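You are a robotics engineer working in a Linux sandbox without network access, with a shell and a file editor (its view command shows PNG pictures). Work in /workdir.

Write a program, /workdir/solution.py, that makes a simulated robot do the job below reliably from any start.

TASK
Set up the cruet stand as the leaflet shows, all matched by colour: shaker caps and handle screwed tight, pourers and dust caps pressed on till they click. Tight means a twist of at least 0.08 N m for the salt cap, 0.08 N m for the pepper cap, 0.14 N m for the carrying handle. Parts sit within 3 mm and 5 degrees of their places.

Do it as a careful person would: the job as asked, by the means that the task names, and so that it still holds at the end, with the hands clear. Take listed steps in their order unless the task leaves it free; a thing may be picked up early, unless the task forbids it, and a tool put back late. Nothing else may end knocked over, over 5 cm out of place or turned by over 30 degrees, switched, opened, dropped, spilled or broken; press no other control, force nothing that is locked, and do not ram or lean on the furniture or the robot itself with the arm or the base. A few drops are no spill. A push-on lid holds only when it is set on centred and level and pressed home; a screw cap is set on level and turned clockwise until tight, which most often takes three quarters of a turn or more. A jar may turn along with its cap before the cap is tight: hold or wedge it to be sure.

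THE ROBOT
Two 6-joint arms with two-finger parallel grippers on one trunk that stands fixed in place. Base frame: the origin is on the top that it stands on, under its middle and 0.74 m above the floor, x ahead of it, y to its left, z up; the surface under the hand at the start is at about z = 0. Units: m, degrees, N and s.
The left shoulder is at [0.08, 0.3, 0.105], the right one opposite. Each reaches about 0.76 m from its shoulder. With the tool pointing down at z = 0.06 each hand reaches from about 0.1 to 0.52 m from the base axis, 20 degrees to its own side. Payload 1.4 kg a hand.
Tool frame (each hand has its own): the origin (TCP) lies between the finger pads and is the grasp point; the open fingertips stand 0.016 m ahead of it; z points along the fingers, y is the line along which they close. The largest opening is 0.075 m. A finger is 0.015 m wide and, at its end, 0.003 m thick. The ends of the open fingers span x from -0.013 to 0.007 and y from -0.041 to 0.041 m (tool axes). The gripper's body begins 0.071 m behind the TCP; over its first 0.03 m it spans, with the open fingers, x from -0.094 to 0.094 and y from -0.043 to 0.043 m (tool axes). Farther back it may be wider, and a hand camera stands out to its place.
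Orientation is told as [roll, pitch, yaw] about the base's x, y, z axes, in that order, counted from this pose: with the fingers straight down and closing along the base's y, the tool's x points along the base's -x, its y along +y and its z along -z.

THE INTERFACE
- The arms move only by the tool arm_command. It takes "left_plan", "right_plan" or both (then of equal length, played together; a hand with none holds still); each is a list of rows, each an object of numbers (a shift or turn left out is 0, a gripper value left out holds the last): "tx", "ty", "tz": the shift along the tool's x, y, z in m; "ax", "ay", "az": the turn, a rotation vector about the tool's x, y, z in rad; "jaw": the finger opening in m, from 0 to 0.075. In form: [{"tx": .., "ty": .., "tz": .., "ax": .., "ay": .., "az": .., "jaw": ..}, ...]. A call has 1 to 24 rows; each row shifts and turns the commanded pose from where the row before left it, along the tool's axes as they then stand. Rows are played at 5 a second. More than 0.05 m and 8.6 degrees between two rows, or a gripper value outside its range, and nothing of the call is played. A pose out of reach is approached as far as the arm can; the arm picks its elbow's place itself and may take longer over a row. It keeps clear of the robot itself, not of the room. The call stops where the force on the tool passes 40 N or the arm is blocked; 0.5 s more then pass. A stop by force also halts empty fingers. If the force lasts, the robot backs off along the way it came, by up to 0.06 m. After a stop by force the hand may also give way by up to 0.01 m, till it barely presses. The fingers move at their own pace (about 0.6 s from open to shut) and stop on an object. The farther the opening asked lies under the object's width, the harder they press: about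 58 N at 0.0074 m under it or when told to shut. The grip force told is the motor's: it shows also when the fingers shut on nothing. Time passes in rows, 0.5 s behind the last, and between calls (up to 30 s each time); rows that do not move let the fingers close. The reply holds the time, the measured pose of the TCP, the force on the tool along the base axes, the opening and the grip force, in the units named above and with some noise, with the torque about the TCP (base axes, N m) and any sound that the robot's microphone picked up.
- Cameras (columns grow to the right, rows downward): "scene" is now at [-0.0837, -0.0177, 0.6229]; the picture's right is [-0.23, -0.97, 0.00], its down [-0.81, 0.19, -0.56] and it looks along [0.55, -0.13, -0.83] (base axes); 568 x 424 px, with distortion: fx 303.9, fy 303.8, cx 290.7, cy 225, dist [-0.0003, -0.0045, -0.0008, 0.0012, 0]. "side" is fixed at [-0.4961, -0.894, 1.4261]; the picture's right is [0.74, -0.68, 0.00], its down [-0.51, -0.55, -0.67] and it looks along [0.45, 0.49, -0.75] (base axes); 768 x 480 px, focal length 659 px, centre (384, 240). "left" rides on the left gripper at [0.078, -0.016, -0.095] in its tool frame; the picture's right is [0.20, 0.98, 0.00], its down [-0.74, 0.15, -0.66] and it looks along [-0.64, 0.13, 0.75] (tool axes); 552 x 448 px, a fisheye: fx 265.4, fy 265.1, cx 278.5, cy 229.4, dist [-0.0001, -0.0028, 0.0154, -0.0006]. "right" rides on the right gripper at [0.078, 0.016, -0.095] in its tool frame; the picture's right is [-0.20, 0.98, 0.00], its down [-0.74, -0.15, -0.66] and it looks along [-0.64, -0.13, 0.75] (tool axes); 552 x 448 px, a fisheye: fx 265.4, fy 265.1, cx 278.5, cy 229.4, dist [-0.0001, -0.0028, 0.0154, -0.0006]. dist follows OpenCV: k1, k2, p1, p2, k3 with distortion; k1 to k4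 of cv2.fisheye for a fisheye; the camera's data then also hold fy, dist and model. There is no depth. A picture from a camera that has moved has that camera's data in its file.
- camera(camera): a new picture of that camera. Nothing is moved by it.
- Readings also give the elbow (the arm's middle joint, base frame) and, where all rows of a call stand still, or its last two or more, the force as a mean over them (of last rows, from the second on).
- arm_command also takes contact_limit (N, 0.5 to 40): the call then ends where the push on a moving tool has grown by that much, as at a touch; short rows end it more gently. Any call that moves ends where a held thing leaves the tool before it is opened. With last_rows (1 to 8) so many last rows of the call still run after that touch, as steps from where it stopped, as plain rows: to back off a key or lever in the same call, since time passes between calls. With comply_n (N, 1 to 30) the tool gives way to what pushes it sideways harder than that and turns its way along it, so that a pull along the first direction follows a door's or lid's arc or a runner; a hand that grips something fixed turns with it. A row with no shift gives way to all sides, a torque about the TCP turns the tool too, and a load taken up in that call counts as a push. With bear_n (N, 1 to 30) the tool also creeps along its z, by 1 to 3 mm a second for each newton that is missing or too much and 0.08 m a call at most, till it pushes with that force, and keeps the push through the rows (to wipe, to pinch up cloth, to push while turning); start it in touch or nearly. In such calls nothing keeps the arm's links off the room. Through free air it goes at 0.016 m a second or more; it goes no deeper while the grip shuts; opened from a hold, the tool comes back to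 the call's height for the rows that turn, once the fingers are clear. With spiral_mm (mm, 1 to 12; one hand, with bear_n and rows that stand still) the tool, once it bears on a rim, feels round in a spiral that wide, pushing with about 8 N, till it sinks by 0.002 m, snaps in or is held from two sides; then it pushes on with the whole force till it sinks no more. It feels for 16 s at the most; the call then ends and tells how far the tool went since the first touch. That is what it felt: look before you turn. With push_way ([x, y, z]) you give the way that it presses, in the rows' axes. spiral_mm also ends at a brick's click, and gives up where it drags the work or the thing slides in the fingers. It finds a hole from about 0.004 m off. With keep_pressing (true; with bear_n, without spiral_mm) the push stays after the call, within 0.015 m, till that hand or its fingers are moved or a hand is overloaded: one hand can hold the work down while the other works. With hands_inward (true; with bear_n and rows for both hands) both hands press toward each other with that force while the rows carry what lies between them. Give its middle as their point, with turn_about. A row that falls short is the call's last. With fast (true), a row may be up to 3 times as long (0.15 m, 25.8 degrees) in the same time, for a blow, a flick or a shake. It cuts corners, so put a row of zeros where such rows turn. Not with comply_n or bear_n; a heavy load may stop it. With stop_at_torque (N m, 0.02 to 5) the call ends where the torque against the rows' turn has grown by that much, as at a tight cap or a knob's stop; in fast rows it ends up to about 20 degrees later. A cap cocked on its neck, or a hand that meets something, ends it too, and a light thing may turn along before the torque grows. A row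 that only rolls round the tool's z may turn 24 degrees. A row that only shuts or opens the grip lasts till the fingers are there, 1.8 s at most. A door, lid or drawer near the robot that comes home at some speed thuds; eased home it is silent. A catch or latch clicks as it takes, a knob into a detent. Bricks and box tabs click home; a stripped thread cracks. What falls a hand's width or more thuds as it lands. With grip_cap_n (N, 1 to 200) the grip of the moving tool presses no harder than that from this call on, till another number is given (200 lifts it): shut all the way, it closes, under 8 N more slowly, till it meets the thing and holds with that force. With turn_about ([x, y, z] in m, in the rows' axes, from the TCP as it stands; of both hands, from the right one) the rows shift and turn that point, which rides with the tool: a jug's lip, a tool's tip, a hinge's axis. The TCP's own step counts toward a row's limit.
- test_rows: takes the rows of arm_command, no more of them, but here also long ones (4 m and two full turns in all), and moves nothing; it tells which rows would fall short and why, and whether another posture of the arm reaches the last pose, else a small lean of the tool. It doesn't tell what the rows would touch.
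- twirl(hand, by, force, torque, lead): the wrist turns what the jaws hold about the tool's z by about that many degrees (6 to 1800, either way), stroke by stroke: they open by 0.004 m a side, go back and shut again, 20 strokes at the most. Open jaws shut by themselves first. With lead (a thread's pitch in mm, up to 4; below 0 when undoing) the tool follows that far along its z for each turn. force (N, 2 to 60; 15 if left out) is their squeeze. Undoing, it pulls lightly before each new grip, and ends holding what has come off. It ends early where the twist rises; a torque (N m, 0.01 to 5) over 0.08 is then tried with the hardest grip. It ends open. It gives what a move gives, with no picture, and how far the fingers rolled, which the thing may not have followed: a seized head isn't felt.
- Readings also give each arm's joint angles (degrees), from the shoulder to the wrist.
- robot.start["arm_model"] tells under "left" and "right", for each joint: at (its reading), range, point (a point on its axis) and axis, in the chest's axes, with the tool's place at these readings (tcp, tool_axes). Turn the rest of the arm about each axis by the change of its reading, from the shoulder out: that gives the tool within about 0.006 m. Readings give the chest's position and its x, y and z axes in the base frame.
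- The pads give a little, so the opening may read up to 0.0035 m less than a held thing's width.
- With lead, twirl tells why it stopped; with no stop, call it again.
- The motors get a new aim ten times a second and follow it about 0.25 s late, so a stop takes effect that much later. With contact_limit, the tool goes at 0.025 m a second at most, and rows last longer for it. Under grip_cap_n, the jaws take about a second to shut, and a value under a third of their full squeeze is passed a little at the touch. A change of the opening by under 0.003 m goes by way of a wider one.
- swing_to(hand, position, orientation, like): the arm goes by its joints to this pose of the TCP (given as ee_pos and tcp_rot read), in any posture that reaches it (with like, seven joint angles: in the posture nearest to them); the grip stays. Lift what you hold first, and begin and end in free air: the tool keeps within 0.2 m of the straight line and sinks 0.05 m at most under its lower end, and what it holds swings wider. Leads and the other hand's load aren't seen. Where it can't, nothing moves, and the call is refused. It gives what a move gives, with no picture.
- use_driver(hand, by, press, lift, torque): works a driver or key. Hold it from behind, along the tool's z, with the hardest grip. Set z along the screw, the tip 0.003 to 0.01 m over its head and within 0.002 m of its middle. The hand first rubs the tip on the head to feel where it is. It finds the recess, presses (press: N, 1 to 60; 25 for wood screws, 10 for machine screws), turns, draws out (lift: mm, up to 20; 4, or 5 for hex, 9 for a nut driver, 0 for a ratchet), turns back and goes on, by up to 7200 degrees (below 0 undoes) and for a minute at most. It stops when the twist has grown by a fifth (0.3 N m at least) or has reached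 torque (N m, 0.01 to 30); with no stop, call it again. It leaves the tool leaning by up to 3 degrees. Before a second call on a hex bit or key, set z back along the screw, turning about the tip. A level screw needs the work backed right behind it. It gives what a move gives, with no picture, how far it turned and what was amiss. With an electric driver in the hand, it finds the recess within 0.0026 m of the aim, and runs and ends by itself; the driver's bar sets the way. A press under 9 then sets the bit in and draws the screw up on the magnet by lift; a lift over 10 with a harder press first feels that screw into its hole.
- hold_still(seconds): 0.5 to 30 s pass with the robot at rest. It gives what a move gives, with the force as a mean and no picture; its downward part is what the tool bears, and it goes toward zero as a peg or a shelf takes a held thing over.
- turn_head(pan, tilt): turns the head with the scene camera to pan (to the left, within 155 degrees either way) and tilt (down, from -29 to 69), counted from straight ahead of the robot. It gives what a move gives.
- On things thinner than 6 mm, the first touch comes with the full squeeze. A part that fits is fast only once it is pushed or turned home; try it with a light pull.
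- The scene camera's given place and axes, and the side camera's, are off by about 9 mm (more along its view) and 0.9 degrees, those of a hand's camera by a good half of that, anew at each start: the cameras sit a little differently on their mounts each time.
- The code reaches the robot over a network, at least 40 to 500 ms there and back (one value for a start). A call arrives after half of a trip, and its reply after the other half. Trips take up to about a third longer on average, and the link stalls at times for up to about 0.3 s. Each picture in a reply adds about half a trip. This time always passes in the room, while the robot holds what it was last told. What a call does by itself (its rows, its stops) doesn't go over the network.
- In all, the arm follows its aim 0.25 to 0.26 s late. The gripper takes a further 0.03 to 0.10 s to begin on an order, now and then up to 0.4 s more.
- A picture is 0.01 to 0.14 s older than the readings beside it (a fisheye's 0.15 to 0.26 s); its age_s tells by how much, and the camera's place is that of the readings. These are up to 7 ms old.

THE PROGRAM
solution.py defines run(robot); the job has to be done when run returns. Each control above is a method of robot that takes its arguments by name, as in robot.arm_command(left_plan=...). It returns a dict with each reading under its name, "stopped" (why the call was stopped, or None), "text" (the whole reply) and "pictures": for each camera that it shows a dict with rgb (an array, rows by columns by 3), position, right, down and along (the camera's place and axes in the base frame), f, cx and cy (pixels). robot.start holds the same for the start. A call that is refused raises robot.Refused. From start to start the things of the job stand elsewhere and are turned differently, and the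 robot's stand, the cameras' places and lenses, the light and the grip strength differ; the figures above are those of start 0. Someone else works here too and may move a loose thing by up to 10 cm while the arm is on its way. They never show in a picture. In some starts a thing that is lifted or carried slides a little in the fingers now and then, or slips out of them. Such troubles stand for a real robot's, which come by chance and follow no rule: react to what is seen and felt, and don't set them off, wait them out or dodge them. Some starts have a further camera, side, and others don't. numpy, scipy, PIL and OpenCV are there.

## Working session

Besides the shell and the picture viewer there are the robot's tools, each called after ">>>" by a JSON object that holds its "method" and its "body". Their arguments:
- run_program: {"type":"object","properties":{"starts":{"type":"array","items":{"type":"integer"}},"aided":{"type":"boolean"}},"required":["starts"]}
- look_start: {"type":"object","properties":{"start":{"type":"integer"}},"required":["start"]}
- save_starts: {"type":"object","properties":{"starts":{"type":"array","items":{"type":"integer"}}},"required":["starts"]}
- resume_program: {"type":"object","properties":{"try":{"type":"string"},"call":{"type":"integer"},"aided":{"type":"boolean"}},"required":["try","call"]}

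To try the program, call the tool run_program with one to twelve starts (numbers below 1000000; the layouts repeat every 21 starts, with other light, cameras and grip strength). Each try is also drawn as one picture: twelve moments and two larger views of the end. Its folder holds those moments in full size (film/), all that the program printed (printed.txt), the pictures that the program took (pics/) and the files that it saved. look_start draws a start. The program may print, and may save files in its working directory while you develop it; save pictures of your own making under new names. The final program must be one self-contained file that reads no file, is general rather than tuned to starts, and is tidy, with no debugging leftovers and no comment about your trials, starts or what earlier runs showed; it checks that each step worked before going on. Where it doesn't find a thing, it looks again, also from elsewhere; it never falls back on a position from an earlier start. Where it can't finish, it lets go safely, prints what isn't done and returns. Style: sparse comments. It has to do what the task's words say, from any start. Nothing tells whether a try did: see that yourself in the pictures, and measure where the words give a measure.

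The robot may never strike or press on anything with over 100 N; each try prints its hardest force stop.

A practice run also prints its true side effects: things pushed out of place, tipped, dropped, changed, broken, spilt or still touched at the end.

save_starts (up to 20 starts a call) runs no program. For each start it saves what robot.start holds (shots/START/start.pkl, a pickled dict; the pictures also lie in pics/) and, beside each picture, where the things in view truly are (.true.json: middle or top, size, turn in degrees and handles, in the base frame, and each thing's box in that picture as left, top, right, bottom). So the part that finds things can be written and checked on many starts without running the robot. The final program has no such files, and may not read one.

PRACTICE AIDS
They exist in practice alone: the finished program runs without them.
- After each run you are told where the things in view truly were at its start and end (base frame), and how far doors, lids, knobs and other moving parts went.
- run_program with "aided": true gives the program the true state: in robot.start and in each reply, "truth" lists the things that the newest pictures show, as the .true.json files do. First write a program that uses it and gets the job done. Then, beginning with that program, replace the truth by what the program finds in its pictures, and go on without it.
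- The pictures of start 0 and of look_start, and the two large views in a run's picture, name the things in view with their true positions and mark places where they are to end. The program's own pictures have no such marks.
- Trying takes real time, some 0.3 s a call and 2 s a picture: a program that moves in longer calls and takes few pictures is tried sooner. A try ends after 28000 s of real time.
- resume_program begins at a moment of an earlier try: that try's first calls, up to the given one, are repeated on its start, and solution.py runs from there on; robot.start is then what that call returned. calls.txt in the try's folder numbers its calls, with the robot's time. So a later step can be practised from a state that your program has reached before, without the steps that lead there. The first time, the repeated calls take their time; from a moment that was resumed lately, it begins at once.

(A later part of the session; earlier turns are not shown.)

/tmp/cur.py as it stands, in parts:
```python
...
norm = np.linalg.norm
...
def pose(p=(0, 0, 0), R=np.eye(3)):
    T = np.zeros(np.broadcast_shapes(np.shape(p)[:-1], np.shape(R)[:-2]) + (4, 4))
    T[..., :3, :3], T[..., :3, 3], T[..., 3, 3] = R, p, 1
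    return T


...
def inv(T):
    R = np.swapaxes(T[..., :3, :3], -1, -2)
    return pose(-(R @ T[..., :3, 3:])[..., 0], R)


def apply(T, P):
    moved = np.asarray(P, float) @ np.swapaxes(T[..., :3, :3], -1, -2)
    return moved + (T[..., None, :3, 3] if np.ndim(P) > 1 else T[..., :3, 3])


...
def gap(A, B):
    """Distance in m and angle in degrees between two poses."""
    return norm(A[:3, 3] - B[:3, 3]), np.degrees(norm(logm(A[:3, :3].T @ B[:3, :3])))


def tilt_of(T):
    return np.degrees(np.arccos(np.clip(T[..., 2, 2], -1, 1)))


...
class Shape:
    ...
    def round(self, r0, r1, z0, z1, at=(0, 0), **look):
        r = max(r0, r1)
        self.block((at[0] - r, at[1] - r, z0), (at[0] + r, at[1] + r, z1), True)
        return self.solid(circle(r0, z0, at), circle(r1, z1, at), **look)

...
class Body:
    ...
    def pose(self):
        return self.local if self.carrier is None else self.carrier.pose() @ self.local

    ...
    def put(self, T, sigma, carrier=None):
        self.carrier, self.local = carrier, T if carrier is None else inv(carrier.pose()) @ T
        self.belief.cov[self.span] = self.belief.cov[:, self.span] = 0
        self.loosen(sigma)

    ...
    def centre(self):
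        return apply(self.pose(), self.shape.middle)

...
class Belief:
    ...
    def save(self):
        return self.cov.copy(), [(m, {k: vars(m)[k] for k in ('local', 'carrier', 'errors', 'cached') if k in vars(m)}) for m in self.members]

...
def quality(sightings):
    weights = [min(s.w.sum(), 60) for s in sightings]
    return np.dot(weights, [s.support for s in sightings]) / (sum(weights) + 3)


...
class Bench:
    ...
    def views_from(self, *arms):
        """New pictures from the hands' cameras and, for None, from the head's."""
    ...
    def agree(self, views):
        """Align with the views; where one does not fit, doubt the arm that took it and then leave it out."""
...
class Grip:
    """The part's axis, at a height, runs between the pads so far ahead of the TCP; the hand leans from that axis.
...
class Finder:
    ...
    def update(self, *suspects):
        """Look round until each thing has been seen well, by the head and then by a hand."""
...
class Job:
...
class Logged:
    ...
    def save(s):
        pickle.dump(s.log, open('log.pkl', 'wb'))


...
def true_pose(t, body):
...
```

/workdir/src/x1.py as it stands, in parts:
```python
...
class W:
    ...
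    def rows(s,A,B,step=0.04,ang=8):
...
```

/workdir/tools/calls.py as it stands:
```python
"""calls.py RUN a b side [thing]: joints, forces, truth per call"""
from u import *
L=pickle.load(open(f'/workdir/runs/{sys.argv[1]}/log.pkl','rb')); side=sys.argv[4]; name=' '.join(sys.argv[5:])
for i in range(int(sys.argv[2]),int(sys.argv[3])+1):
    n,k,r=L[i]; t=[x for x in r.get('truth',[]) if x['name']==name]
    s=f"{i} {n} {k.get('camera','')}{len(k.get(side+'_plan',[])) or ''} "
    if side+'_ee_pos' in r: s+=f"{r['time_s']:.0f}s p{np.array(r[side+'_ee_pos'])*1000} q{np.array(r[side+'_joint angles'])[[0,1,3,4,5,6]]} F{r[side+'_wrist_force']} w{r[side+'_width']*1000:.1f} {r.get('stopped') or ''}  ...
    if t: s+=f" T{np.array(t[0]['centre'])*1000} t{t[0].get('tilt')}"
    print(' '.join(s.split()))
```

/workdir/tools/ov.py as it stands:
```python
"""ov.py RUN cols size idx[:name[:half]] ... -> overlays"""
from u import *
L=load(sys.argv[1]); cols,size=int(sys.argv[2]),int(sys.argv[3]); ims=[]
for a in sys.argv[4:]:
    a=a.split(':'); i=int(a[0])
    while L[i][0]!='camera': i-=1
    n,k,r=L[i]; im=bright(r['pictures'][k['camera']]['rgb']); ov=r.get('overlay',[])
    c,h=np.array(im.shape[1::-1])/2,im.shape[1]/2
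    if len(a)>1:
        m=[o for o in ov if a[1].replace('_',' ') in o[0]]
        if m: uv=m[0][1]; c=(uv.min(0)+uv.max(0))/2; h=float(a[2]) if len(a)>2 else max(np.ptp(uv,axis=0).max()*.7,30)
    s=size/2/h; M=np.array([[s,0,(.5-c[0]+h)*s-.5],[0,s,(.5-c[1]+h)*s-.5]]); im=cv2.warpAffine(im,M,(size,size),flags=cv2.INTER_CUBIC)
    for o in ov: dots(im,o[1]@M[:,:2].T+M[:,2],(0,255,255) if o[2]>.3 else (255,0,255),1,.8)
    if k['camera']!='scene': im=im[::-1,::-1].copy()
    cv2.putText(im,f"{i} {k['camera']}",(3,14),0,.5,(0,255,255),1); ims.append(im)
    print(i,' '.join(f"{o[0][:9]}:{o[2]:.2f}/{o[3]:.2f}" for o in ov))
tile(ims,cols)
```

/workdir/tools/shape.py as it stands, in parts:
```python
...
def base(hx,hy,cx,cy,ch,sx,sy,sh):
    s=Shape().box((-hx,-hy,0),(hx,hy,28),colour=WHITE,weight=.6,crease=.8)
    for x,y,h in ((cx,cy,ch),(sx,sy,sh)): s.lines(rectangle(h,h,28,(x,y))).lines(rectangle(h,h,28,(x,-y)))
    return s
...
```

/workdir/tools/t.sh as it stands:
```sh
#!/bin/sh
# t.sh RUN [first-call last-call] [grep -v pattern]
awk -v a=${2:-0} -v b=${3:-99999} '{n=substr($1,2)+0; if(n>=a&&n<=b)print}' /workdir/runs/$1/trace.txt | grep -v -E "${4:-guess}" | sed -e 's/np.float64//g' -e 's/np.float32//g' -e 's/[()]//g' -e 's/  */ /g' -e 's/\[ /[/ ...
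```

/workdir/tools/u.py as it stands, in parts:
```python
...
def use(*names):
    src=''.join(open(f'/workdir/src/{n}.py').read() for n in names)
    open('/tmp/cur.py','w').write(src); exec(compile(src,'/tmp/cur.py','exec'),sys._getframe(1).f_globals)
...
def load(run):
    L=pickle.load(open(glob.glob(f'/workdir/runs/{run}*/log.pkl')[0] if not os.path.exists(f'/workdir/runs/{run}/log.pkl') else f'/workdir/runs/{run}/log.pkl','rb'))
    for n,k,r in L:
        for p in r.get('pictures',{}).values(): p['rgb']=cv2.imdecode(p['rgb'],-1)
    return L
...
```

```bash
cd /workdir/tools; python3 calls.py 020_start101 257 272 left pepper cap | grep -v camera; python3 calls.py 020_start101 287 305 left pepper cap | grep -v camera;  python3 calls.py 020_start101 332 338 left pepper cap | grep -v camera; python3 - <<'E'
import pickle,numpy as np
L=pickle.load(open('/workdir/runs/020_start101/log.pkl','rb'))
print(L[0][2]['arm_model']['left']['range'])
for i in (261,271,304): print([l for l in L[i][2]['text'].split('\n') if 'truth' not in l and not l.startswith('right')])
E
python3 ov.py 020_start89 3 560 724 725 725:handle:60 728 729 729:handle:60
```

```text
257 arm_command 1 518s p[ 159.3 -101.4 127.6] q[74.8 19.4 81.8 55.7 86.6 -1.1] F[-0.6, 6.9, -2.1] w53.6 T[173. -98. 8.] t0
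258 arm_command 5 520s p[154.9 -89.2 62.6] q[74.9 18.3 98. 41.1 86.5 -0.5] F[2.3, -8.2, 1.5] w53.6 T[173. -98. 8.] t0
260 swing_to 522s p[155.1 -90. 62.1] q[74.9 18.3 98.1 40.9 86.5 -0.5] F[-0.8, 1.3, -0.5] w53.6 T[173. -98. 8.] t0
261 arm_command 9 525s p[ 158.1 -102.7 37.6] q[ 74.9 21.3 100. 34.6 86.5 -0.5] F[-0.7, 3.7, 6.8] w53.6 T[173. -98. 8.] t0
263 arm_command 8 528s p[ 157.7 -102.6 37. ] q[ 75. 21.4 100.1 34.5 86.5 -0.5] F[-2.3, 6.6, 8.8] w53.6 T[173. -98. 8.] t0
265 arm_command 8 531s p[ 157.1 -103. 36.7] q[ 75.1 21.4 100.1 34.4 86.5 -0.5] F[-2.8, 7.4, 11.7] w53.6 T[173. -98. 8.] t0
267 arm_command 9 535s p[ 156.6 -103.2 36.3] q[ 75.2 21.5 100.1 34.4 86.6 -0.6] F[-2.1, 8.0, 14.3] w53.6 T[173. -98. 8.] t0
269 arm_command 9 538s p[ 156.8 -102.9 35.7] q[ 75.2 21.3 100.5 33.9 86.7 -0.7] F[-2.7, 9.9, 15.7] w53.6 T[173. -98. 8.] t0
271 arm_command 10 542s p[ 156.4 -103.2 34.9] q[ 75.6 21.4 100.5 33.8 87.4 -0.6] F[-2.5, 9.6, 19.0] w53.6 T[173. -98. 8.] t0
287 arm_command 1 580s p[146.3 -39.7 119.6] q[ 72.4 10.2 94.3 62. 71.2 -53. ] F[-1.8, 6.2, -1.2] w74.7 T[173. -98. 8.] t0
290 arm_command 1 582s p[146.3 -40.3 118.6] q[ 72.4 10.4 94.2 62. 71.2 -53.1] F[-2.4, 6.7, -2.7] w53.6 T[173. -98. 8.] t0
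291 arm_command 6 584s p[170.8 -92.6 62.8] q[ 71.4 23.6 89.8 52.9 71. -54.3] F[-4.7, 8.7, -1.7] w53.6 T[173. -98. 8.] t0
293 arm_command 10 588s p[ 165.1 -102.4 36.4] q[ 72.6 25.6 93.1 46. 71.5 -51.7] F[1.1, 0.7, 8.8] w53.6 T[173. -98. 8.] t0
295 swing_to 590s p[ 166. -101.9 37.4] q[ 72.5 25.5 93. 46.2 71.6 -51.8] F[-1.3, 2.2, 0.8] w53.6 T[173. -98. 8.] t0
296 arm_command 8 592s p[ 164.2 -102.9 35.9] q[ 72.9 25.7 93.2 45.8 72.1 -51.2] F[3.3, 0.4, 12.5] w53.6 T[173. -98. 8.] t0
298 arm_command 9 596s p[ 163.7 -103. 35. ] q[ 73.3 25.6 93.5 45.4 72.9 -51.2] F[3.1, 1.6, 17.2] w53.6 T[173. -98. 8.] t0
300 arm_command 9 599s p[ 162.8 -103.3 34.2] q[ 73.7 25. 94.7 43.9 73.7 -50.4] F[3.5, 4.2, 17.1] w53.6 T[173. -98. 8.] t0
302 arm_command 10 603s p[ 162.4 -103.8 33.5] q[ 74.1 24.9 95. 43.4 74.4 -50.1] F[1.7, 5.0, 20.2] w53.6 T[173. -98. 8.] t0
304 arm_command 10 606s p[ 162. -104.1 33. ] q[ 74.2 24.5 95.7 42.5 74.6 -49.6] F[2.5, 8.4, 22.4] w53.6 T[173. -98. 8.] t0
333 arm_command 1 687s p[ 152.5 -101.1 131.5] q[76.8 9. 97.1 40.1 92.5 11.5] F[0.9, 0.7, 3.4] w53.6 T[173. -98. 8.] t0
334 arm_command 5 689s p[148.1 -85.1 60.9] q[ 77. 8.8 113.4 24.8 93.4 13.5] F[2.4, -5.5, 1.0] w53.6 T[173. -98. 8.] t0
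336 arm_command 9 692s p[ 154.4 -102.5 30.5] q[ 76.7 14.8 113.6 18.1 93.1 12.7] F[-2.1, 4.2, 1.0] w53.6 T[173. -98. 8.] t0
338 arm_command 1 695s p[ 154.6 -103.1 28.6] q[ 76.7 15.2 113.5 18.1 93.1 12.6] F[-2.3, 4.8, 0.0] w34.4 T[171. -99. 8.] t0
[[-148.0, 173.0], [-88.0, 118.0], [0.0, 0.0], [2.0, 175.0], [-88.0, 88.0], [2.0, 178.0], [-118.0, 118.0]]
['time_s: 524.7', 'left_ee_pos: [0.1581, -0.1027, 0.0376]', 'left_tcp_rot: [-3.3, -24.1, -75.4]', 'left_wrist_force: [-0.7, 3.7, 6.8]', 'left_torque: [0.17, -0.2, 0.05]', 'left_width: 0.0536', 'left_gripper_force: 0.1', 'left_joint angles: [74.9, 21.3, 0.0, 100.0, 34.6, 86.5, -0.5]', 'left_elbow: [0.0899, 0.1879, 0.351]', "left joints allow a turn about the tool's z of: [120.0, -120.0]", 'chest position: [-0.0001, -0.0001, 0.1049]', 'chest axes: [[1.0, 0.0, 0.0], [0.0, 1.0, 0.0], [0.0, 0.0, 1.0]]', 'head pan, tilt: [-0.1, 59.9]']
['time_s: 541.6', 'left_ee_pos: [0.1564, -0.1032, 0.0349]', 'left_tcp_rot: [-2.4, -24.3, -76.2]', 'left_wrist_force: [-2.5, 9.6, 19.0]', 'left_torque: [0.47, -0.57, 0.2]', 'left_width: 0.0536', 'left_gripper_force: 0.1', 'left_joint angles: [75.6, 21.4, 0.0, 100.5, 33.8, 87.4, -0.6]', 'left_elbow: [0.089, 0.1871, 0.3509]', "left joints allow a turn about the tool's z of: [120.0, -120.0]", 'chest position: [-0.0001, -0.0001, 0.1049]', 'chest axes: [[1.0, 0.0, 0.0001], [0.0, 1.0, 0.0], [-0.0001, 0.0, 1.0]]', 'head pan, tilt: [-0.1, 59.9]']
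['time_s: 606.4', 'left_ee_pos: [0.162, -0.1041, 0.033]', 'left_tcp_rot: [3.8, -22.7, -126.9]', 'left_wrist_force: [2.5, 8.4, 22.4]', 'left_torque: [0.04, -0.44, 0.13]', 'left_width: 0.0536', 'left_gripper_force: 0.0', 'left_joint angles: [74.2, 24.5, 0.0, 95.7, 42.5, 74.6, -49.6]', 'left_elbow: [0.0949, 0.175, 0.3449]', "left joints allow a turn about the tool's z of: [60.0, -170.0]", 'chest position: [-0.0001, -0.0001, 0.1049]', 'chest axes: [[1.0, 0.0, 0.0001], [0.0, 1.0, -0.0001], [-0.0001, 0.0001, 1.0]]', 'head pan, tilt: [-0.1, 59.9]']
724 salt cap:0.50/0.15 pepper ca:0.62/0.69 oil cruet:0.83/1.00 vinegar c:0.60/0.77 oil poure:0.68/1.00 vinegar p:0.47/1.00 oil dust :0.59/0.99 vinegar d:0.50/1.00 carrying :0.53/0.61
725 board:0.58/0.00 base:0.65/0.92 salt shak:0.84/0.34 pepper sh:0.77/0.64 salt cap:0.66/0.85 pepper ca:0.61/0.97 oil cruet:0.50/0.63 vinegar c:0.73/0.65 oil poure:0.70/0.89 vinegar p:0.59/0.98 oil dust :0.73/1.00 vinegar d:0.62/0.99 carrying :0.52/0.62
725 board:0.58/0.00 base:0.65/0.92 salt shak:0.84/0.34 pepper sh:0.77/0.64 salt cap:0.66/0.85 pepper ca:0.61/0.97 oil cruet:0.50/0.63 vinegar c:0.73/0.65 oil poure:0.70/0.89 vinegar p:0.59/0.98 oil dust :0.73/1.00 vinegar d:0.62/0.99 carrying :0.52/0.62
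728 pepper sh:0.66/0.06 salt cap:0.61/0.63 pepper ca:0.52/0.81 oil cruet:0.81/1.00 vinegar c:0.59/0.69 oil poure:0.71/1.00 vinegar p:0.50/1.00 oil dust :0.64/1.00 vinegar d:0.54/1.00 carrying :0.57/0.62
729 board:0.52/0.00 base:0.66/0.96 salt shak:0.80/0.38 pepper sh:0.68/0.66 salt cap:0.65/0.82 pepper ca:0.59/0.95 oil cruet:0.44/0.53 vinegar c:0.75/0.64 oil poure:0.65/0.91 vinegar p:0.67/0.98 oil dust :0.75/1.00 vinegar d:0.64/0.99 carrying :0.53/0.57
729 board:0.52/0.00 base:0.66/0.96 salt shak:0.80/0.38 pepper sh:0.68/0.66 salt cap:0.65/0.82 pepper ca:0.59/0.95 oil cruet:0.44/0.53 vinegar c:0.75/0.64 oil poure:0.65/0.91 vinegar p:0.67/0.98 oil dust :0.75/1.00 vinegar d:0.64/0.99 carrying :0.53/0.57
```

View /workdir/out/m.png

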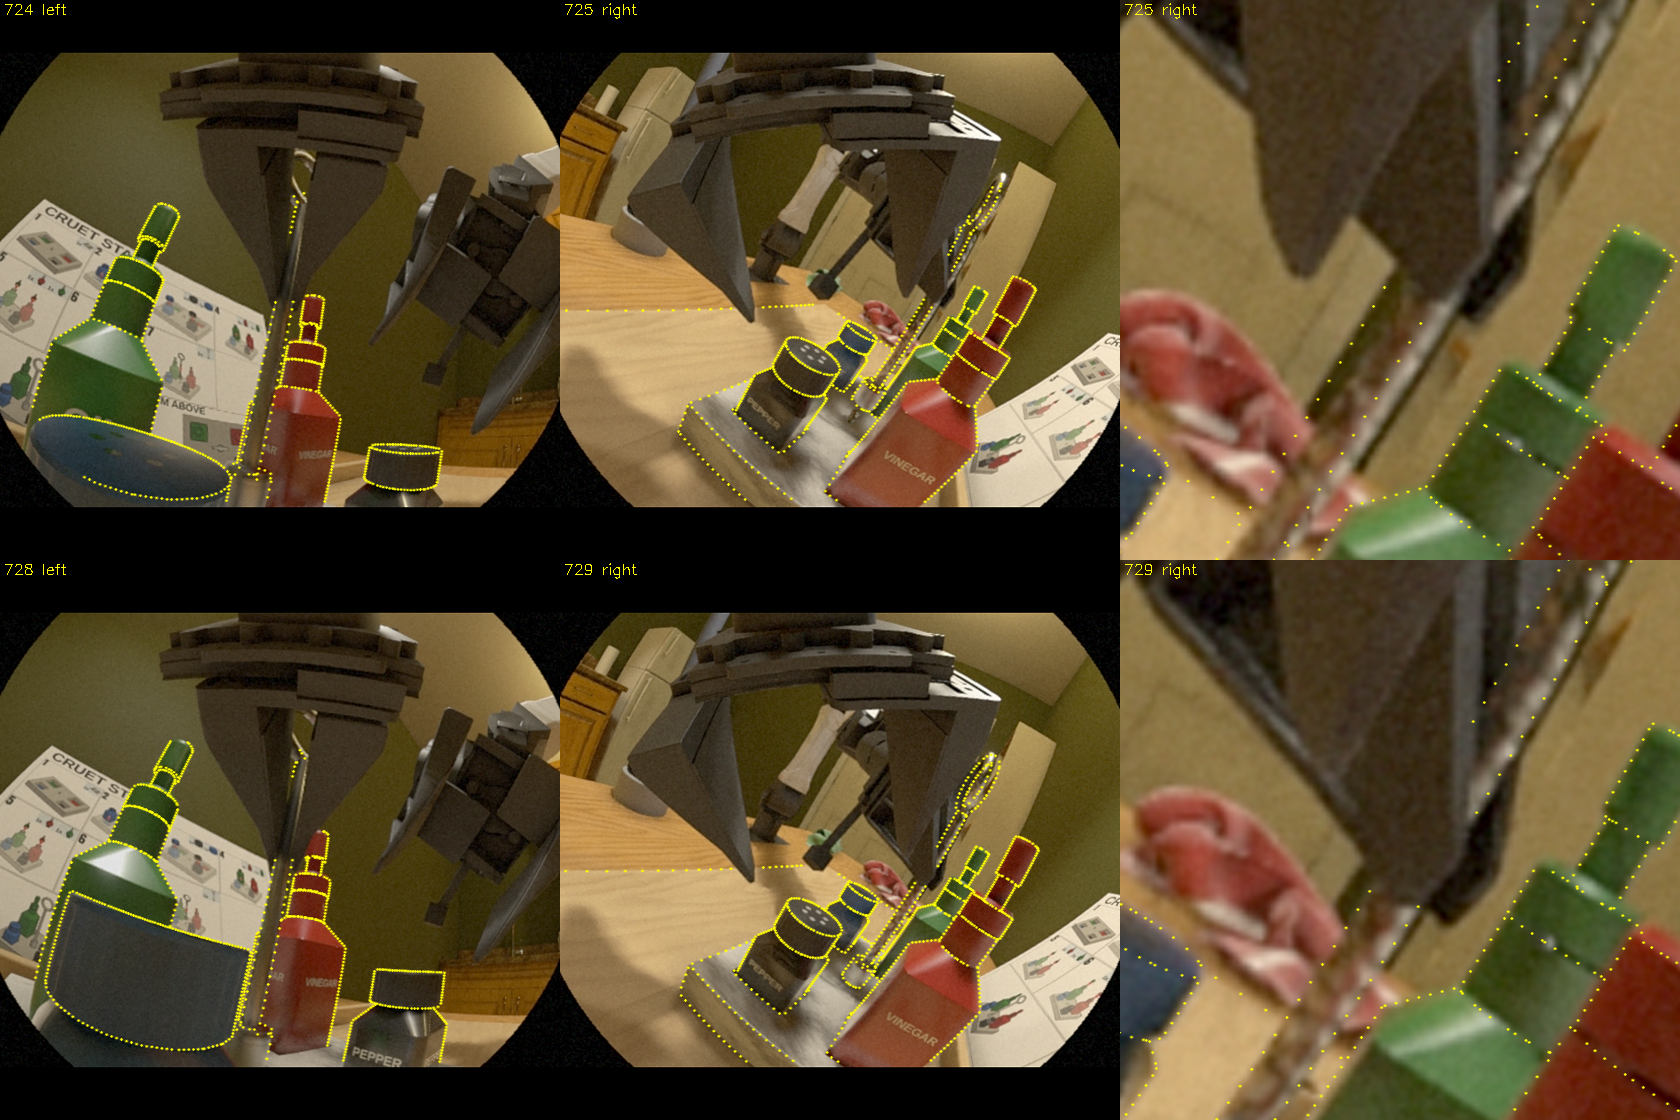

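```bash
cd /workdir/tools; python3 calls.py 020_start89 722 733 left cruet base;  python3 calls.py 020_start89 722 733 left salt cap | awk '{print $1,$(NF-3),$(NF-2),$(NF-1),$NF}' | tr '\n' ';'; python3 - <<'E'
import pickle,numpy as np
L=pickle.load(open('/workdir/runs/020_start89/log.pkl','rb'))
print([l for l in L[727][2]['text'].split('\n') if 'truth' not in l and not l.startswith('right')])
for r in L[727][1]['left_plan']: print({k:round(v,4) for k,v in r.items()})
for i in range(700,1003):
    for t in L[i][2].get('truth',[]):
        if t['name']=='cruet base':
            s=(t['centre'],t['yaw'])
            if s!=globals().get('p'): print(i,s)
            p=s
E
cat /tmp/a.txt /tmp/b.txt
```

```text
722 arm_command 7 1234s p[397.1 -37.4 179.8] q[ 44.6 -0.4 128.2 -27.6 89.2 2.1] F[-1.0, -0.8, -1.3] w7.0 T[407. -38. 32.] t0
723 arm_command 7 1236s p[397.2 -37.3 179.8] q[ 44.5 -0.4 128.2 -27.6 89.2 2.1] F[-0.8, 0.0, -0.5] w7.0 T[407. -38. 32.] t0
724 camera left T[407. -38. 32.] t0
725 camera right T[407. -38. 32.] t0
726 arm_command 11 1241s p[398. -39.5 167.3] q[ 44.6 1.2 128.3 -27.8 89.1 2.1] F[-4.7, 3.7, -1.4] w7.0 T[407. -38. 32.] t0
727 arm_command 7 1243s p[398. -38.1 160.8] q[ 44.4 1.7 129.2 -28.9 88.9 2.4] F[-1.9, 1.6, -0.6] w7.1 stopped in row 7 (left hand): the force on the tool passed its limit at 40 N (the readings are from after the stop); the commanded pose is now the measured one T[408. -38. 32.] t0
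728 camera left T[408. -38. 32.] t0
729 camera right T[408. -38. 32.] t0
730 swing_to 1246s p[398.2 -38. 161. ] q[ 44.4 1.7 129.2 -28.9 88.8 2.4] F[-1.9, 1.2, -2.1] w7.1 T[408. -38. 32.] t0
731 arm_command 9 1249s p[400.3 -34.7 157.1] q[ 32.1 7.6 121.6 -22.3 49. -10.8] F[-7.1, 2.5, 1.2] w7.1 T[408. -38. 32.] t0
732 arm_command 4 1250s p[401.1 -34.3 156.4] q[ 30.5 9.6 118.7 -19.1 42.7 -14.2] F[-7.8, 1.8, 1.3] w7.1 T[408. -38. 32.] t0
733 arm_command 4 1251s p[401. -34.9 157.4] q[ 30.6 9.6 118.5 -18.9 42.8 -14.2] F[-0.1, -0.4, 2.2] w7.1 T[408. -38. 32.] t0
722 T[367. 20. 87.] t0;723 T[367. 20. 87.] t0;724 T[367. 20. 87.] t0;725 T[367. 20. 87.] t0;726 T[367. 20. 87.] t0;727 T[368. 20. 87.] t0;728 T[368. 20. 87.] t0;729 T[368. 20. 87.] t0;730 T[368. 20. 87.] t0;731 T[368. 20. 87.] t0;732 T[368. 20. 87.] t0;733 T[368. 20. 87.] t0;['time_s: 1243.1', 'left_ee_pos: [0.398, -0.0381, 0.1608]', 'left_tcp_rot: [-12.1, -77.7, -33.2]', 'left_wrist_force: [-1.9, 1.6, -0.6]', 'left_torque: [0.1, 0.03, 0.01]', 'left_width: 0.0071', 'left_gripper_force: 48.6', 'left_joint angles: [44.4, 1.7, 0.0, 129.2, -28.9, 88.9, 2.4]', 'left_elbow: [0.0798, 0.2798, 0.3689]', "left joints allow a turn about the tool's z of: [120.0, -110.0]", 'chest position: [-0.0001, 0.0, 0.1051]', 'chest axes: [[1.0, 0.0, 0.0], [0.0, 1.0, 0.0], [0.0, 0.0, 1.0]]', 'head pan, tilt: [-0.1, 60.0]', 'stops so far: 1, the hardest at 40 N', 'stopped in row 7 (left hand): the force on the tool passed its limit at 40 N (the readings are from after the stop); the commanded pose is now the measured one']
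{'tx': 0.0115, 'ty': -0.0, 'tz': -0.0036, 'ax': 0.0052, 'ay': 0.0311, 'az': -0.0029}
{'tx': 0.0072, 'ty': 0.0005, 'tz': 0.0005, 'ax': 0.0019, 'ay': 0.0127, 'az': -0.0017}
{'tx': 0.0022, 'ty': 0.0006, 'tz': 0.0008, 'ax': 0.0024, 'ay': 0.0006, 'az': -0.0017}
{'tx': 0.0011, 'ty': 0.0005, 'tz': 0.0004, 'ax': 0.0006, 'ay': -0.002, 'az': -0.0008}
{'tx': -0.0003, 'ty': 0.0002, 'tz': -0.0001, 'ax': -0.0014, 'ay': -0.0038, 'az': 0.0005}
{'tx': -0.0058, 'ty': -0.0002, 'tz': 0.0, 'ax': -0.0012, 'ay': -0.0141, 'az': 0.001}
{'tx': 0.0, 'ty': 0.0, 'tz': 0.0, 'ax': 0.0, 'ay': 0.0, 'az': 0.0}
701 ([0.407, -0.038, 0.032], -90.0)
727 ([0.408, -0.038, 0.032], -90.0)
907 ([0.409, -0.038, 0.032], -90.0)
908 ([0.408, -0.038, 0.032], -90.0)
920 ([0.409, -0.038, 0.032], -90.0)
991 ([0.409, -0.037, 0.032], -91.0)
992 ([0.411, -0.036, 0.032], -92.0)
```

```bash
cd /workdir/tools; ./t.sh 020_start89 940 1003 "guess|sees" | cut -c1-120; for s in 88 92 93 95 97 100 101; do grep -E "^\[[0-9]+ [0-9]+s\] turn|stroke done|DONE" ../runs/020_start$s/trace.txt | tail -7 | sed -e 's/np.float64//g' | awk '{printf "%s %s %s %s | ", $3,$4,$6,$8} END{print ""}'; done;  cat /tmp/a.txt /tmp/b.txt
```

```text
[941 1657s] stroke done False by 90.1 followed 91.7 total 1266.7 | est [0.5 0.1 2.5] t0.4 y-118.8 true [0 0 1] t0 y150
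[941 1657s] stroke right 80 105.0 90 
[948 1673s] reach miss [-1.7 -1.3 1.5] 
[949 1676s] width 7.0 7.8 
[950 1680s] turn 60 lag 0.2 M 0.1 w 7.0 | est [0.2 0.1 2.4] t0.3 y-118.2 true [0 0 1] t0 y90
[951 1682s] turn 90 lag 0.7 M 0.1 w 7.0 | est [0.2 0.1 2.4] t0.3 y-118.2 true [0 0 0] t0 y61
[956 1687s] stroke done False by 89.4 followed 87.7 total 1354.3 | est [-0.2 0.2 1.7] t0.3 y153.5 true [0 0 0] t0 y61
[956 1687s] stroke right 80 105.0 90 
[962 1702s] reach miss [-1.9 -0.7 1.8] 
[963 1705s] width 7.0 7.8 
[964 1708s] turn 60 lag 0.1 M 0.2 w 7.0 | est [-0.4 0.3 1.8] t0.3 y153.3 true [0 0 0] t0 y20
[965 1711s] turn 90 lag 0.2 M 0.2 w 7.1 | est [-0.4 0.3 1.8] t0.3 y153.3 true [0 0 0] t0 y17
[970 1716s] stroke done False by 90.2 followed 37.9 total 1392.2 | est [-0.1 0.1 0.5] t0.1 y115.6 true [0 0 0] t0 y17
[970 1716s] stroke left 60 176.0 40 
[976 1732s] reach miss [-0.1 1.8 2.1] 
[977 1738s] width 7.0 6.0 
[978 1739s] turn 2 lag 1.4 M 0.2 w 7.0 | est [0.1 0.2 0.6] t0.2 y115.7 true [0 0 0] t0 y25
[979 1741s] turn 4 lag 1.3 M 0.3 w 7.0 | est [0.1 0.2 0.6] t0.2 y115.7 true [0 0 0] t0 y23
[980 1742s] turn 6 lag 1.8 M 0.2 w 7.0 | est [0.1 0.2 0.6] t0.2 y115.7 true [0 0 0] t0 y22
[981 1744s] turn 8 lag 1.7 M 0.2 w 7.0 | est [0.1 0.2 0.6] t0.2 y115.7 true [0 0 0] t0 y20
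[982 1745s] turn 10 lag 1.9 M 0.3 w 7.0 | est [0.1 0.2 0.6] t0.2 y115.7 true [0 0 0] t0 y18
[983 1746s] turn 12 lag 1.3 M 0.3 w 7.0 | est [0.1 0.2 0.6] t0.2 y115.7 true [0 0 0] t0 y16
[984 1748s] turn 14 lag 1.0 M 0.4 w 7.0 | est [0.1 0.2 0.6] t0.2 y115.7 true [0 0 0] t0 y14
[985 1749s] turn 16 lag 1.4 M 0.4 w 7.1 | est [0.1 0.2 0.6] t0.2 y115.7 true [0 0 0] t0 y13
[986 1750s] turn 18 lag 1.5 M 0.4 w 7.0 | est [0.1 0.2 0.6] t0.2 y115.7 true [0 0 0] t0 y11
[987 1752s] turn 20 lag 1.3 M 0.4 w 7.1 | est [0.1 0.2 0.6] t0.2 y115.7 true [0 0 0] t0 y8
[988 1753s] turn 22 lag 1.1 M 0.4 w 7.1 | est [0.1 0.2 0.6] t0.2 y115.7 true [0 0 0] t0 y6
[989 1754s] turn 24 lag 1.3 M 0.4 w 7.1 | est [0.1 0.2 0.6] t0.2 y115.7 true [0 0 0] t0 y5
[990 1756s] turn 26 lag 1.9 M 1.0 w 7.3 | est [0.1 0.2 0.6] t0.2 y115.7 true [0 0 0] t0 y4
[991 1757s] turn 28 lag 3.1 M 1.5 w 7.5 | est [0.1 0.2 0.6] t0.2 y115.7 true [0 0 0] t0 y5
[992 1759s] turn 30 lag 3.7 M 1.7 w 7.5 | est [0.1 0.2 0.6] t0.2 y115.7 true [0 0 0] t0 y4
[998 1764s] stroke done True by 29.9 followed 24.4 total 1416.6 | est [0.1 0.6 1.9] t0.3 y91.3 true [0 0 0] t0 y4
[998 1764s] DONE | est [0.1 0.6 1.9] t0.3 y91.3 true [0 0 0] t0 y4
[1002 1773s] base 0.84 
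[1002 1773s] examined oct*0 vct*1 ssr*1 psr*1 opr*1 vpr*1 scp*1 pcp*1 odcp*1 vdcp*1 che*2 cpu179
turn 20 1.6 0.4 | turn 22 1.6 0.3 | turn 24 2.0 0.4 | turn 26 2.8 0.6 | turn 28 4.2 1.0 | stroke done by followed | DONE | [ -0.3 | 
turn 14 1.7 0.4 | turn 16 1.4 0.4 | turn 18 2.4 0.6 | turn 20 3.3 0.8 | turn 22 3.8 1.0 | stroke done by followed | DONE | [0.5 1.9] | 
turn 14 2.0 0.4 | turn 16 1.7 0.4 | turn 18 1.8 0.4 | turn 20 2.6 0.8 | turn 22 3.7 1.5 | stroke done by followed | DONE | [ 0.3 | 
turn 14 1.7 0.4 | turn 16 1.7 0.4 | turn 18 1.9 0.4 | turn 20 2.3 0.7 | turn 22 3.5 1.4 | stroke done by followed | DONE | [-0. 1.4] | 
turn 6 1.8 0.4 | turn 8 1.6 0.4 | turn 10 1.9 0.4 | turn 12 2.5 0.6 | turn 14 3.8 1.2 | stroke done by followed | DONE | [0.1 0.6] | 
turn 10 1.2 0.3 | turn 12 1.2 0.3 | turn 14 1.2 0.3 | turn 16 2.3 1.1 | turn 18 3.5 1.7 | stroke done by followed | DONE | [ -0.1 | 
turn 12 1.3 0.4 | turn 14 1.2 0.4 | turn 16 1.3 0.4 | turn 18 2.3 0.6 | turn 20 3.7 1.1 | stroke done by followed | DONE | [0.2 0.8] | 
```

```bash
sleep 420; cat /tmp/a.txt /tmp/b.txt; ls -la /tmp/snap
```

```text
oil dust cap: the oil dust cap is not seen where it should be
carrying handle: the carrying handle does not go in
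carrying handle: the carrying handle or its seat has not been found
carrying handle: the carrying handle or its seat has not been found
carrying handle: the carrying handle or its seat has not been found
carrying handle: the carrying handle or its seat has not been found
carrying handle: the carrying handle or its seat has not been found
carrying handle: the carrying handle or its seat has not been found
carrying handle: the carrying handle or its seat has not been found
020_start99 ended 1328 1330 Trouble('the carrying handle could not be fitted')
020_start99 200 1328 1330
vinegar cruet: the vinegar cruet has not stayed on its seat
020_start93 244 1093 1094
salt shaker: the salt shaker is not seen where it should be
oil dust cap: the left hand cannot reach there
oil dust cap: the oil dust cap cannot be grasped where it lies
oil dust cap: the oil dust cap or its seat has not been found
oil dust cap: the oil dust cap cannot be grasped where it lies
oil dust cap: the oil dust cap or its seat has not been found
oil dust cap: the oil dust cap or its seat has not been found
oil dust cap: the oil dust cap or its seat has not been found
oil dust cap: the oil dust cap or its seat has not been found
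020_start98 ended 913 916 Trouble('the oil dust cap could not be fitted')
020_start98 147 913 916
pepper cap: the fingers do not come to rest round the pepper cap
pepper cap: the fingers do not come to rest round the pepper cap
020_start101 223 1013 1014
020_start89 213 1003 1004
total 233200
drwxr-xr-x 2 agent agent     4096 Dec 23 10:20 .
drwxrwxrwt 5 root  root      4096 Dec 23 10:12 ..
-rw-r--r-- 1 agent agent 51791670 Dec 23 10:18 020_start101.pkl
-rw-r--r-- 1 agent agent 49551922 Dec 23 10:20 020_start89.pkl
-rw-r--r-- 1 agent agent 56721814 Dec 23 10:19 020_start93.pkl
-rw-r--r-- 1 agent agent 34177807 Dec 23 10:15 020_start98.pkl
-rw-r--r-- 1 agent agent 46531115 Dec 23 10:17 020_start99.pkl
```

```bash
cd /workdir/tools; cat > sn.py <<'E'
"""restores snapshots (snap.py) in the current sources"""
import os; os.environ['OPENBLAS_NUM_THREADS']='1'
from u import *
use('geo','vision','parts','belief','arm','bench','things','plan','find','job','dev')
time.sleep=lambda s:None; cv2.setNumThreads(1)
class Run:
    def __init__(s,run):
        s.L=L=pickle.load(open(f'/workdir/runs/{run}/log.pkl','rb')); s.S=pickle.load(open(f'/tmp/snap/{run}.pkl','rb')); s.name=run
        s.start=s.un(L[0][2]); s.job=Job(s); s.b=s.job.bench; s.M=s.b.belief.members
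    def un(s,r): return dict(r,pictures={c:dict(p,rgb=cv2.imdecode(p['rgb'],-1)) for c,p in r['pictures'].items()})
    def camera(s,camera):
        s.i+=1; assert s.L[s.i][1].get('camera')==camera,(s.i,camera); return s.un(s.L[s.i][2])
    def at(s,i): return next(e for e in s.S if e['i']+len(e['cams'])>=i)
    def restore(s,e):
        m=lambda j:None if j is None else s.M[j]; s.i=e['i']; s.b.belief.cov=e['cov'].copy()
        for j,(local,c) in e['bodies'].items(): s.M[j].local,s.M[j].carrier=local,m(c)
        for a,(q,err,w,load,grip) in zip(s.b.arms,e['arms']):
            a.q,a.errors,a.width,a.load,a.cached,a.grip=q,err,w,m(load),None,None
            if grip: a.grip=Grip(0,0,0,0); vars(a.grip).update(grip)
        s.truth=e['truth']
        return [m(c) for c in e['cams']],m(e['thing']),[(T,sg,m(c)) for T,sg,c in e['guesses']]
    def err(s,t):
        """error of the centre in the base's frame (mm), and of the tilt"""
        d=1000*(apply(inv(s.b.base.pose()),t.centre())-apply(inv(true_pose(s.truth['cruet base'],s.b.base)),s.truth[t.name]['centre']))
        return d,tilt_of(t.pose())-s.truth[t.name]['tilt']
E
cat > g7.py <<'E'
"""all hypotheses of each look with guesses -> /tmp/g7_RUN.pkl"""
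from sn import *
for run in sys.argv[1:]:
    R=Run(run); b=R.b; out=[]
    for e in R.S:
        if not e['guesses']: continue
        cams,t,guesses=R.restore(e); views=b.views_from(*cams); before=b.belief.save(); rows=[]; T0=t.pose()
        for g in (None,*guesses):
            b.belief.restore(before)
            if g: t.put(*g)
            S=[s for s in b.agree(views) if s.body is t]
            rows.append(dict(q=quality(S),parts=[(views.index(s.view),s.w.sum(),s.spacing,s.support,s.share,s.filled) for s in S],T=t.pose(),centre=t.centre(),err=R.err(t)))
            if rows[0]['q']>0.7: break
        out.append(dict(run=run,i=e['i']+len(cams),who=e['who'],name=t.name,kind=t.kind,rows=rows,T0=T0))
    pickle.dump(out,open(f'/tmp/g7_{run}.pkl','wb'))
E
time python3 g7.py 020_start99 020_start98 020_start93 020_start101 020_start89; ls /tmp/snap
```

```text
020_start100.pkl
020_start101.pkl
020_start88.pkl
020_start89.pkl
020_start92.pkl
020_start93.pkl
020_start95.pkl
020_start97.pkl
020_start98.pkl
020_start99.pkl
real	7m0.953s
user	6m56.740s
sys	0m1.253s
```

```bash
cd /workdir/tools; (python3 g7.py 020_start88 020_start92 020_start100 & python3 g7.py 020_start95 020_start97; wait); cat > g8.py <<'E'
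from u import *
use('geo')
A=sum([pickle.load(open(f,'rb')) for f in sorted(glob.glob('/tmp/g7_*.pkl'))],[]); n=0
for a in A:
    R=a['rows']; best=0
    for k,r in enumerate(R):
        if r['q']>R[best]['q']+.03: best=k
        if R[best]['q']>.7: break
    if best:
        n+=1; p,g=R[0],R[best]; tilt=np.degrees(np.arccos(min(1,p['T'][:3,2]@g['T'][:3,2])))
        if a['run'][-2:]=='99' and a['i']>800: continue
        print(a['run'][9:],a['i'],a['who'][1][:6],a['who'][2][:6],a['name'][-8:],best,'q %.2f>%.2f'%(p['q'],g['q']),'d%.1f t%.1f r%.0f'%(1000*norm(p['centre']-g['centre']),tilt,gap(p['T'],g['T'])[1]),'err %.1f/%.0f > %.1f/%.0f'%(norm(p['err'][0]),p['err'][1],norm(g['err'][0]),g['err'][1]),'W',[int(x[1]) for x in p['parts']],[int(x[1]) for x in g['parts']])
print(n,len(A))
E
python3 g8.py
```

```text
100 39 check_ pick t shaker 1 q 0.44>0.50 d3.2 t1.0 r1 err 1.3/0 > 4.0/1 W [180] [179]
100 62 check_ insert t shaker 1 q 0.44>0.51 d1.4 t0.9 r1 err 0.4/-1 > 1.7/-1 W [138, 47] [138, 47]
100 92 check_ insert r shaker 1 q 0.38>0.42 d0.5 t0.3 r1 err 1.5/-1 > 1.7/-1 W [178, 71] [177, 70]
100 301 check_ insert pper cap 1 q 0.58>0.62 d0.3 t1.2 r1 err 0.4/0 > 0.3/1 W [85, 36] [89, 37]
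100 501 check_ pick ar cruet 1 q 0.39>0.55 d5.6 t0.1 r1 err 6.5/1 > 1.6/1 W [120] [115]
100 644 check_ insert dust cap 2 q 0.59>0.63 d0.2 t1.9 r2 err 1.1/-3 > 1.0/-1 W [28, 20] [30, 21]
100 669 check_ pick dust cap 1 q 0.68>0.75 d4.2 t0.8 r1 err 2.1/1 > 5.3/1 W [29] [25]
100 671 check_ insert dust cap 2 q 0.59>0.63 d11.3 t4.5 r5 err 4.3/-0 > 15.6/3 W [27] [22]
100 736 press comple dust cap 1 q 0.51>0.61 d1.2 t0.1 r0 err 1.8/0 > 1.1/0 W [45] [45]
100 778 leave insert g handle 1 q 0.49>0.52 d0.8 t0.4 r20 err 0.8/1 > 1.3/1 W [116, 160] [118, 162]
100 1032 screw_ screw g handle 3 q 0.51>0.63 d0.6 t0.2 r40 err 0.3/1 > 0.8/1 W [136, 31] [150, 29]
100 1049 screw_ screw g handle 1 q 0.36>0.59 d0.1 t0.1 r84 err 0.7/1 > 0.6/1 W [148, 38] [150, 29]
101 118 check_ insert r shaker 1 q 0.55>0.62 d0.7 t1.6 r2 err 1.4/-0 > 1.7/1 W [139, 30] [140, 31]
101 140 check_ insert salt cap 2 q 0.69>0.72 d2.0 t0.6 r1 err 1.7/1 > 3.4/1 W [77] [74]
101 154 check_ insert salt cap 2 q 0.57>0.62 d0.2 t3.3 r3 err 0.6/-0 > 0.7/1 W [83, 37] [79, 36]
101 340 check_ pick pper cap 1 q 0.67>0.70 d1.7 t0.3 r0 err 3.1/1 > 4.5/0 W [64] [64]
101 539 check_ insert ar cruet 2 q 0.59>0.64 d0.9 t1.3 r1 err 0.5/-0 > 1.0/1 W [97, 112] [99, 113]
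101 614 check_ pick r pourer 2 q 0.59>0.63 d0.6 t1.5 r2 err 3.3/1 > 2.9/2 W [127] [125]
101 616 check_ insert r pourer 1 q 0.63>0.67 d0.9 t0.4 r0 err 2.1/2 > 1.8/2 W [136] [132]
101 623 check_ insert r pourer 1 q 0.61>0.65 d1.5 t3.2 r3 err 1.1/-2 > 1.5/1 W [126, 70] [126, 82]
101 652 check_ pick dust cap 1 q 0.67>0.73 d1.6 t0.7 r1 err 1.4/2 > 2.9/3 W [25] [26]
101 666 check_ insert dust cap 1 q 0.51>0.64 d5.6 t1.3 r1 err 5.7/-3 > 0.7/-4 W [25, 21] [28, 18]
101 674 check_ insert dust cap 1 q 0.51>0.58 d0.2 t2.5 r3 err 1.0/1 > 0.9/4 W [24, 16] [27, 15]
101 884 screw_ screw g handle 5 q 0.53>0.64 d1.5 t0.3 r15 err 1.4/0 > 0.6/0 W [106, 89] [83, 90]
101 927 screw_ screw g handle 5 q 0.57>0.64 d0.3 t0.1 r8 err 0.9/0 > 1.2/0 W [95, 83] [97, 75]
101 985 screw_ screw g handle 1 q 0.51>0.63 d0.7 t0.3 r94 err 0.6/0 > 1.1/0 W [100, 86] [99, 85]
88 132 check_ insert r shaker 1 q 0.53>0.57 d0.6 t1.2 r3 err 1.3/-0 > 1.3/0 W [138, 25] [141, 23]
88 532 check_ insert ar cruet 1 q 0.60>0.66 d1.0 t1.8 r2 err 1.0/-1 > 1.7/1 W [88, 63] [85, 64]
88 650 check_ pick dust cap 1 q 0.68>0.72 d1.6 t0.6 r1 err 1.3/1 > 3.0/2 W [27] [26]
88 666 check_ insert dust cap 1 q 0.54>0.60 d0.1 t2.7 r3 err 0.7/-2 > 0.6/-0 W [26, 15] [26, 15]
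88 774 screw_ screw g handle 4 q 0.56>0.68 d0.9 t0.3 r26 err 0.6/1 > 0.1/1 W [150, 43] [151, 41]
88 982 screw_ screw g handle 5 q 0.64>0.68 d0.3 t0.2 r7 err 0.7/1 > 0.6/1 W [149, 44] [152, 42]
88 996 screw_ screw g handle 3 q 0.51>0.65 d0.9 t0.2 r48 err 0.7/1 > 1.4/1 W [151, 39] [154, 44]
89 487 check_ pick ar cruet 1 q 0.50>0.64 d4.3 t0.4 r0 err 5.9/-0 > 2.2/-0 W [118] [117]
89 524 leave insert ar cruet 1 q 0.56>0.62 d1.2 t0.1 r1 err 1.0/1 > 0.5/1 W [130, 43] [130, 70]
89 626 check_ pick dust cap 1 q 0.67>0.73 d0.6 t0.2 r0 err 0.9/1 > 1.6/1 W [23] [25]
89 635 check_ insert dust cap 1 q 0.55>0.65 d1.2 t5.8 r6 err 3.4/-0 > 2.5/5 W [25, 19] [25, 18]
89 970 screw_ screw g handle 3 q 0.54>0.67 d0.6 t0.2 r54 err 1.1/1 > 0.5/1 W [147, 45] [148, 44]
92 36 check_ pick t shaker 1 q 0.47>0.52 d2.4 t0.5 r1 err 2.6/2 > 4.3/2 W [187] [187]
92 38 check_ insert t shaker 1 q 0.51>0.58 d1.4 t2.1 r2 err 3.2/-1 > 1.8/1 W [186] [184]
92 45 check_ insert t shaker 1 q 0.56>0.63 d0.5 t0.6 r2 err 0.9/-1 > 1.1/-1 W [186, 63] [188, 62]
92 430 check_ insert il cruet 1 q 0.55>0.64 d0.2 t0.3 r2 err 1.7/-0 > 1.6/-0 W [115] [116]
92 446 check_ insert il cruet 1 q 0.58>0.62 d4.0 t0.8 r1 err 0.9/0 > 3.2/1 W [103, 94] [113, 98]
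92 626 check_ pick dust cap 1 q 0.68>0.72 d0.7 t0.8 r1 err 1.5/1 > 2.0/2 W [28] [28]
92 790 screw_ screw g handle 4 q 0.63>0.69 d0.6 t0.2 r22 err 1.0/1 > 0.9/1 W [146, 43] [145, 42]
92 1009 screw_ screw g handle 2 q 0.51>0.67 d0.8 t0.2 r60 err 0.8/1 > 1.5/1 W [147, 26] [146, 43]
93 66 leave insert t shaker 1 q 0.54>0.58 d0.5 t1.8 r2 err 0.2/0 > 0.7/2 W [140, 81] [141, 81]
93 123 leave insert r shaker 1 q 0.51>0.61 d0.6 t0.7 r2 err 1.5/1 > 1.6/1 W [146, 74] [138, 74]
93 281 check_ pick pper cap 1 q 0.69>0.72 d0.6 t0.2 r0 err 0.7/1 > 1.0/1 W [86] [85]
93 506 check_ insert ar cruet 1 q 0.51>0.60 d0.9 t1.5 r2 err 1.2/-0 > 1.3/1 W [88, 32] [88, 32]
93 511 leave insert ar cruet 1 q 0.54>0.60 d0.5 t2.8 r4 err 0.9/0 > 0.8/3 W [131, 43] [131, 41]
93 616 leave insert r pourer 1 q 0.51>0.55 d0.1 t1.7 r3 err 0.8/0 > 0.7/2 W [115, 67] [116, 66]
93 638 check_ insert dust cap 1 q 0.50>0.56 d4.7 t3.5 r3 err 5.1/-1 > 0.7/1 W [25, 16] [25, 14]
93 699 check_ insert dust cap 1 q 0.68>0.75 d1.8 t0.9 r1 err 5.5/-4 > 7.3/-5 W [26] [28]
93 790 screw_ screw g handle 4 q 0.47>0.55 d0.6 t0.1 r18 err 1.6/0 > 1.0/0 W [113, 83] [109, 82]
93 825 screw_ screw g handle 5 q 0.54>0.58 d0.3 t0.2 r6 err 1.4/0 > 1.1/1 W [101, 83] [100, 76]
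93 860 screw_ screw g handle 5 q 0.52>0.59 d1.9 t0.3 r5 err 1.2/0 > 0.8/1 W [102, 82] [104, 76]
93 910 screw_ screw g handle 5 q 0.56>0.60 d0.5 t0.1 r4 err 1.7/1 > 1.4/1 W [108, 92] [108, 94]
93 926 screw_ screw g handle 5 q 0.56>0.59 d0.5 t0.2 r5 err 0.9/1 > 0.7/1 W [103, 74] [102, 78]
93 1044 screw_ screw g handle 4 q 0.54>0.58 d0.5 t0.1 r29 err 1.6/1 > 1.2/1 W [104, 95] [96, 90]
93 1062 screw_ screw g handle 1 q 0.46>0.59 d0.3 t0.1 r90 err 0.8/1 > 1.0/1 W [103, 84] [97, 91]
95 112 check_ insert r shaker 1 q 0.41>0.51 d1.7 t0.3 r1 err 1.3/-1 > 1.0/-1 W [151, 25] [146, 27]
95 269 check_ pick pper cap 1 q 0.55>0.60 d1.0 t0.2 r0 err 1.8/1 > 2.3/1 W [78] [75]
95 469 check_ insert ar cruet 1 q 0.56>0.59 d0.5 t0.1 r0 err 1.3/0 > 0.9/0 W [117] [114]
95 497 check_ insert ar cruet 1 q 0.61>0.66 d1.0 t2.1 r2 err 0.4/-1 > 1.0/1 W [82, 19] [81, 19]
95 543 check_ insert l pourer 1 q 0.60>0.64 d0.3 t3.4 r3 err 0.6/1 > 0.4/0 W [118, 32] [117, 31]
95 586 leave insert r pourer 1 q 0.52>0.57 d0.8 t2.7 r3 err 1.1/0 > 1.2/3 W [106, 89] [106, 91]
95 598 check_ pick dust cap 1 q 0.67>0.71 d0.5 t0.2 r0 err 1.9/2 > 2.1/2 W [23] [26]
95 708 check_ pick g handle 1 q 0.61>0.65 d4.7 t3.6 r4 err 2.9/0 > 3.6/4 W [64] [58]
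95 717 check_ insert g handle 1 q 0.55>0.67 d3.4 t3.1 r3 err 3.8/-2 > 0.7/-1 W [59, 92] [62, 87]
95 1006 screw_ screw g handle 3 q 0.49>0.65 d0.8 t0.2 r46 err 0.5/1 > 1.2/1 W [108, 100] [91, 95]
97 74 check_ pick r shaker 1 q 0.47>0.54 d4.2 t3.9 r4 err 5.0/2 > 1.2/2 W [158] [189]
97 907 screw_ screw g handle 5 q 0.61>0.65 d0.4 t0.1 r8 err 0.5/1 > 0.6/1 W [147, 32] [151, 34]
97 1008 screw_ screw g handle 3 q 0.53>0.65 d0.4 t0.1 r35 err 0.8/1 > 0.7/1 W [149, 18] [146, 26]
97 1022 screw_ screw g handle 1 q 0.48>0.66 d0.6 t0.3 r89 err 0.8/1 > 0.4/1 W [144, 29] [146, 25]
97 1041 screw_ screw g handle 1 q 0.64>0.70 d1.2 t0.2 r8 err 0.6/1 > 0.6/1 W [103, 34] [115, 35]
98 61 check_ pick t shaker 1 q 0.45>0.51 d1.8 t0.8 r1 err 3.0/1 > 2.7/2 W [186] [189]
98 69 check_ insert t shaker 1 q 0.59>0.65 d0.7 t1.0 r2 err 1.4/1 > 1.6/1 W [181, 76] [189, 76]
98 666 check_ insert dust cap 1 q 0.52>0.60 d0.9 t9.6 r10 err 0.7/-1 > 0.4/9 W [27, 14] [34, 10]
99 138 check_ insert salt cap 1 q 0.67>0.71 d1.1 t0.2 r0 err 2.6/-1 > 3.6/-1 W [93] [91]
99 171 leave insert salt cap 1 q 0.52>0.57 d0.2 t1.3 r54 err 1.0/1 > 0.8/2 W [97, 64] [96, 62]
99 532 leave insert ar cruet 1 q 0.61>0.66 d0.6 t0.7 r1 err 0.8/0 > 1.4/1 W [127, 54] [127, 53]
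99 684 check_ insert dust cap 1 q 0.56>0.60 d0.6 t2.7 r3 err 3.2/-1 > 2.6/1 W [23, 19] [23, 20]
99 718 check_ pick dust cap 1 q 0.66>0.69 d0.5 t0.4 r0 err 2.5/1 > 3.0/2 W [34] [35]
99 778 check_ insert g handle 3 q 0.64>0.68 d22.6 t2.8 r3 err 5.7/-1 > 24.9/2 W [66] [54]
87 927
```

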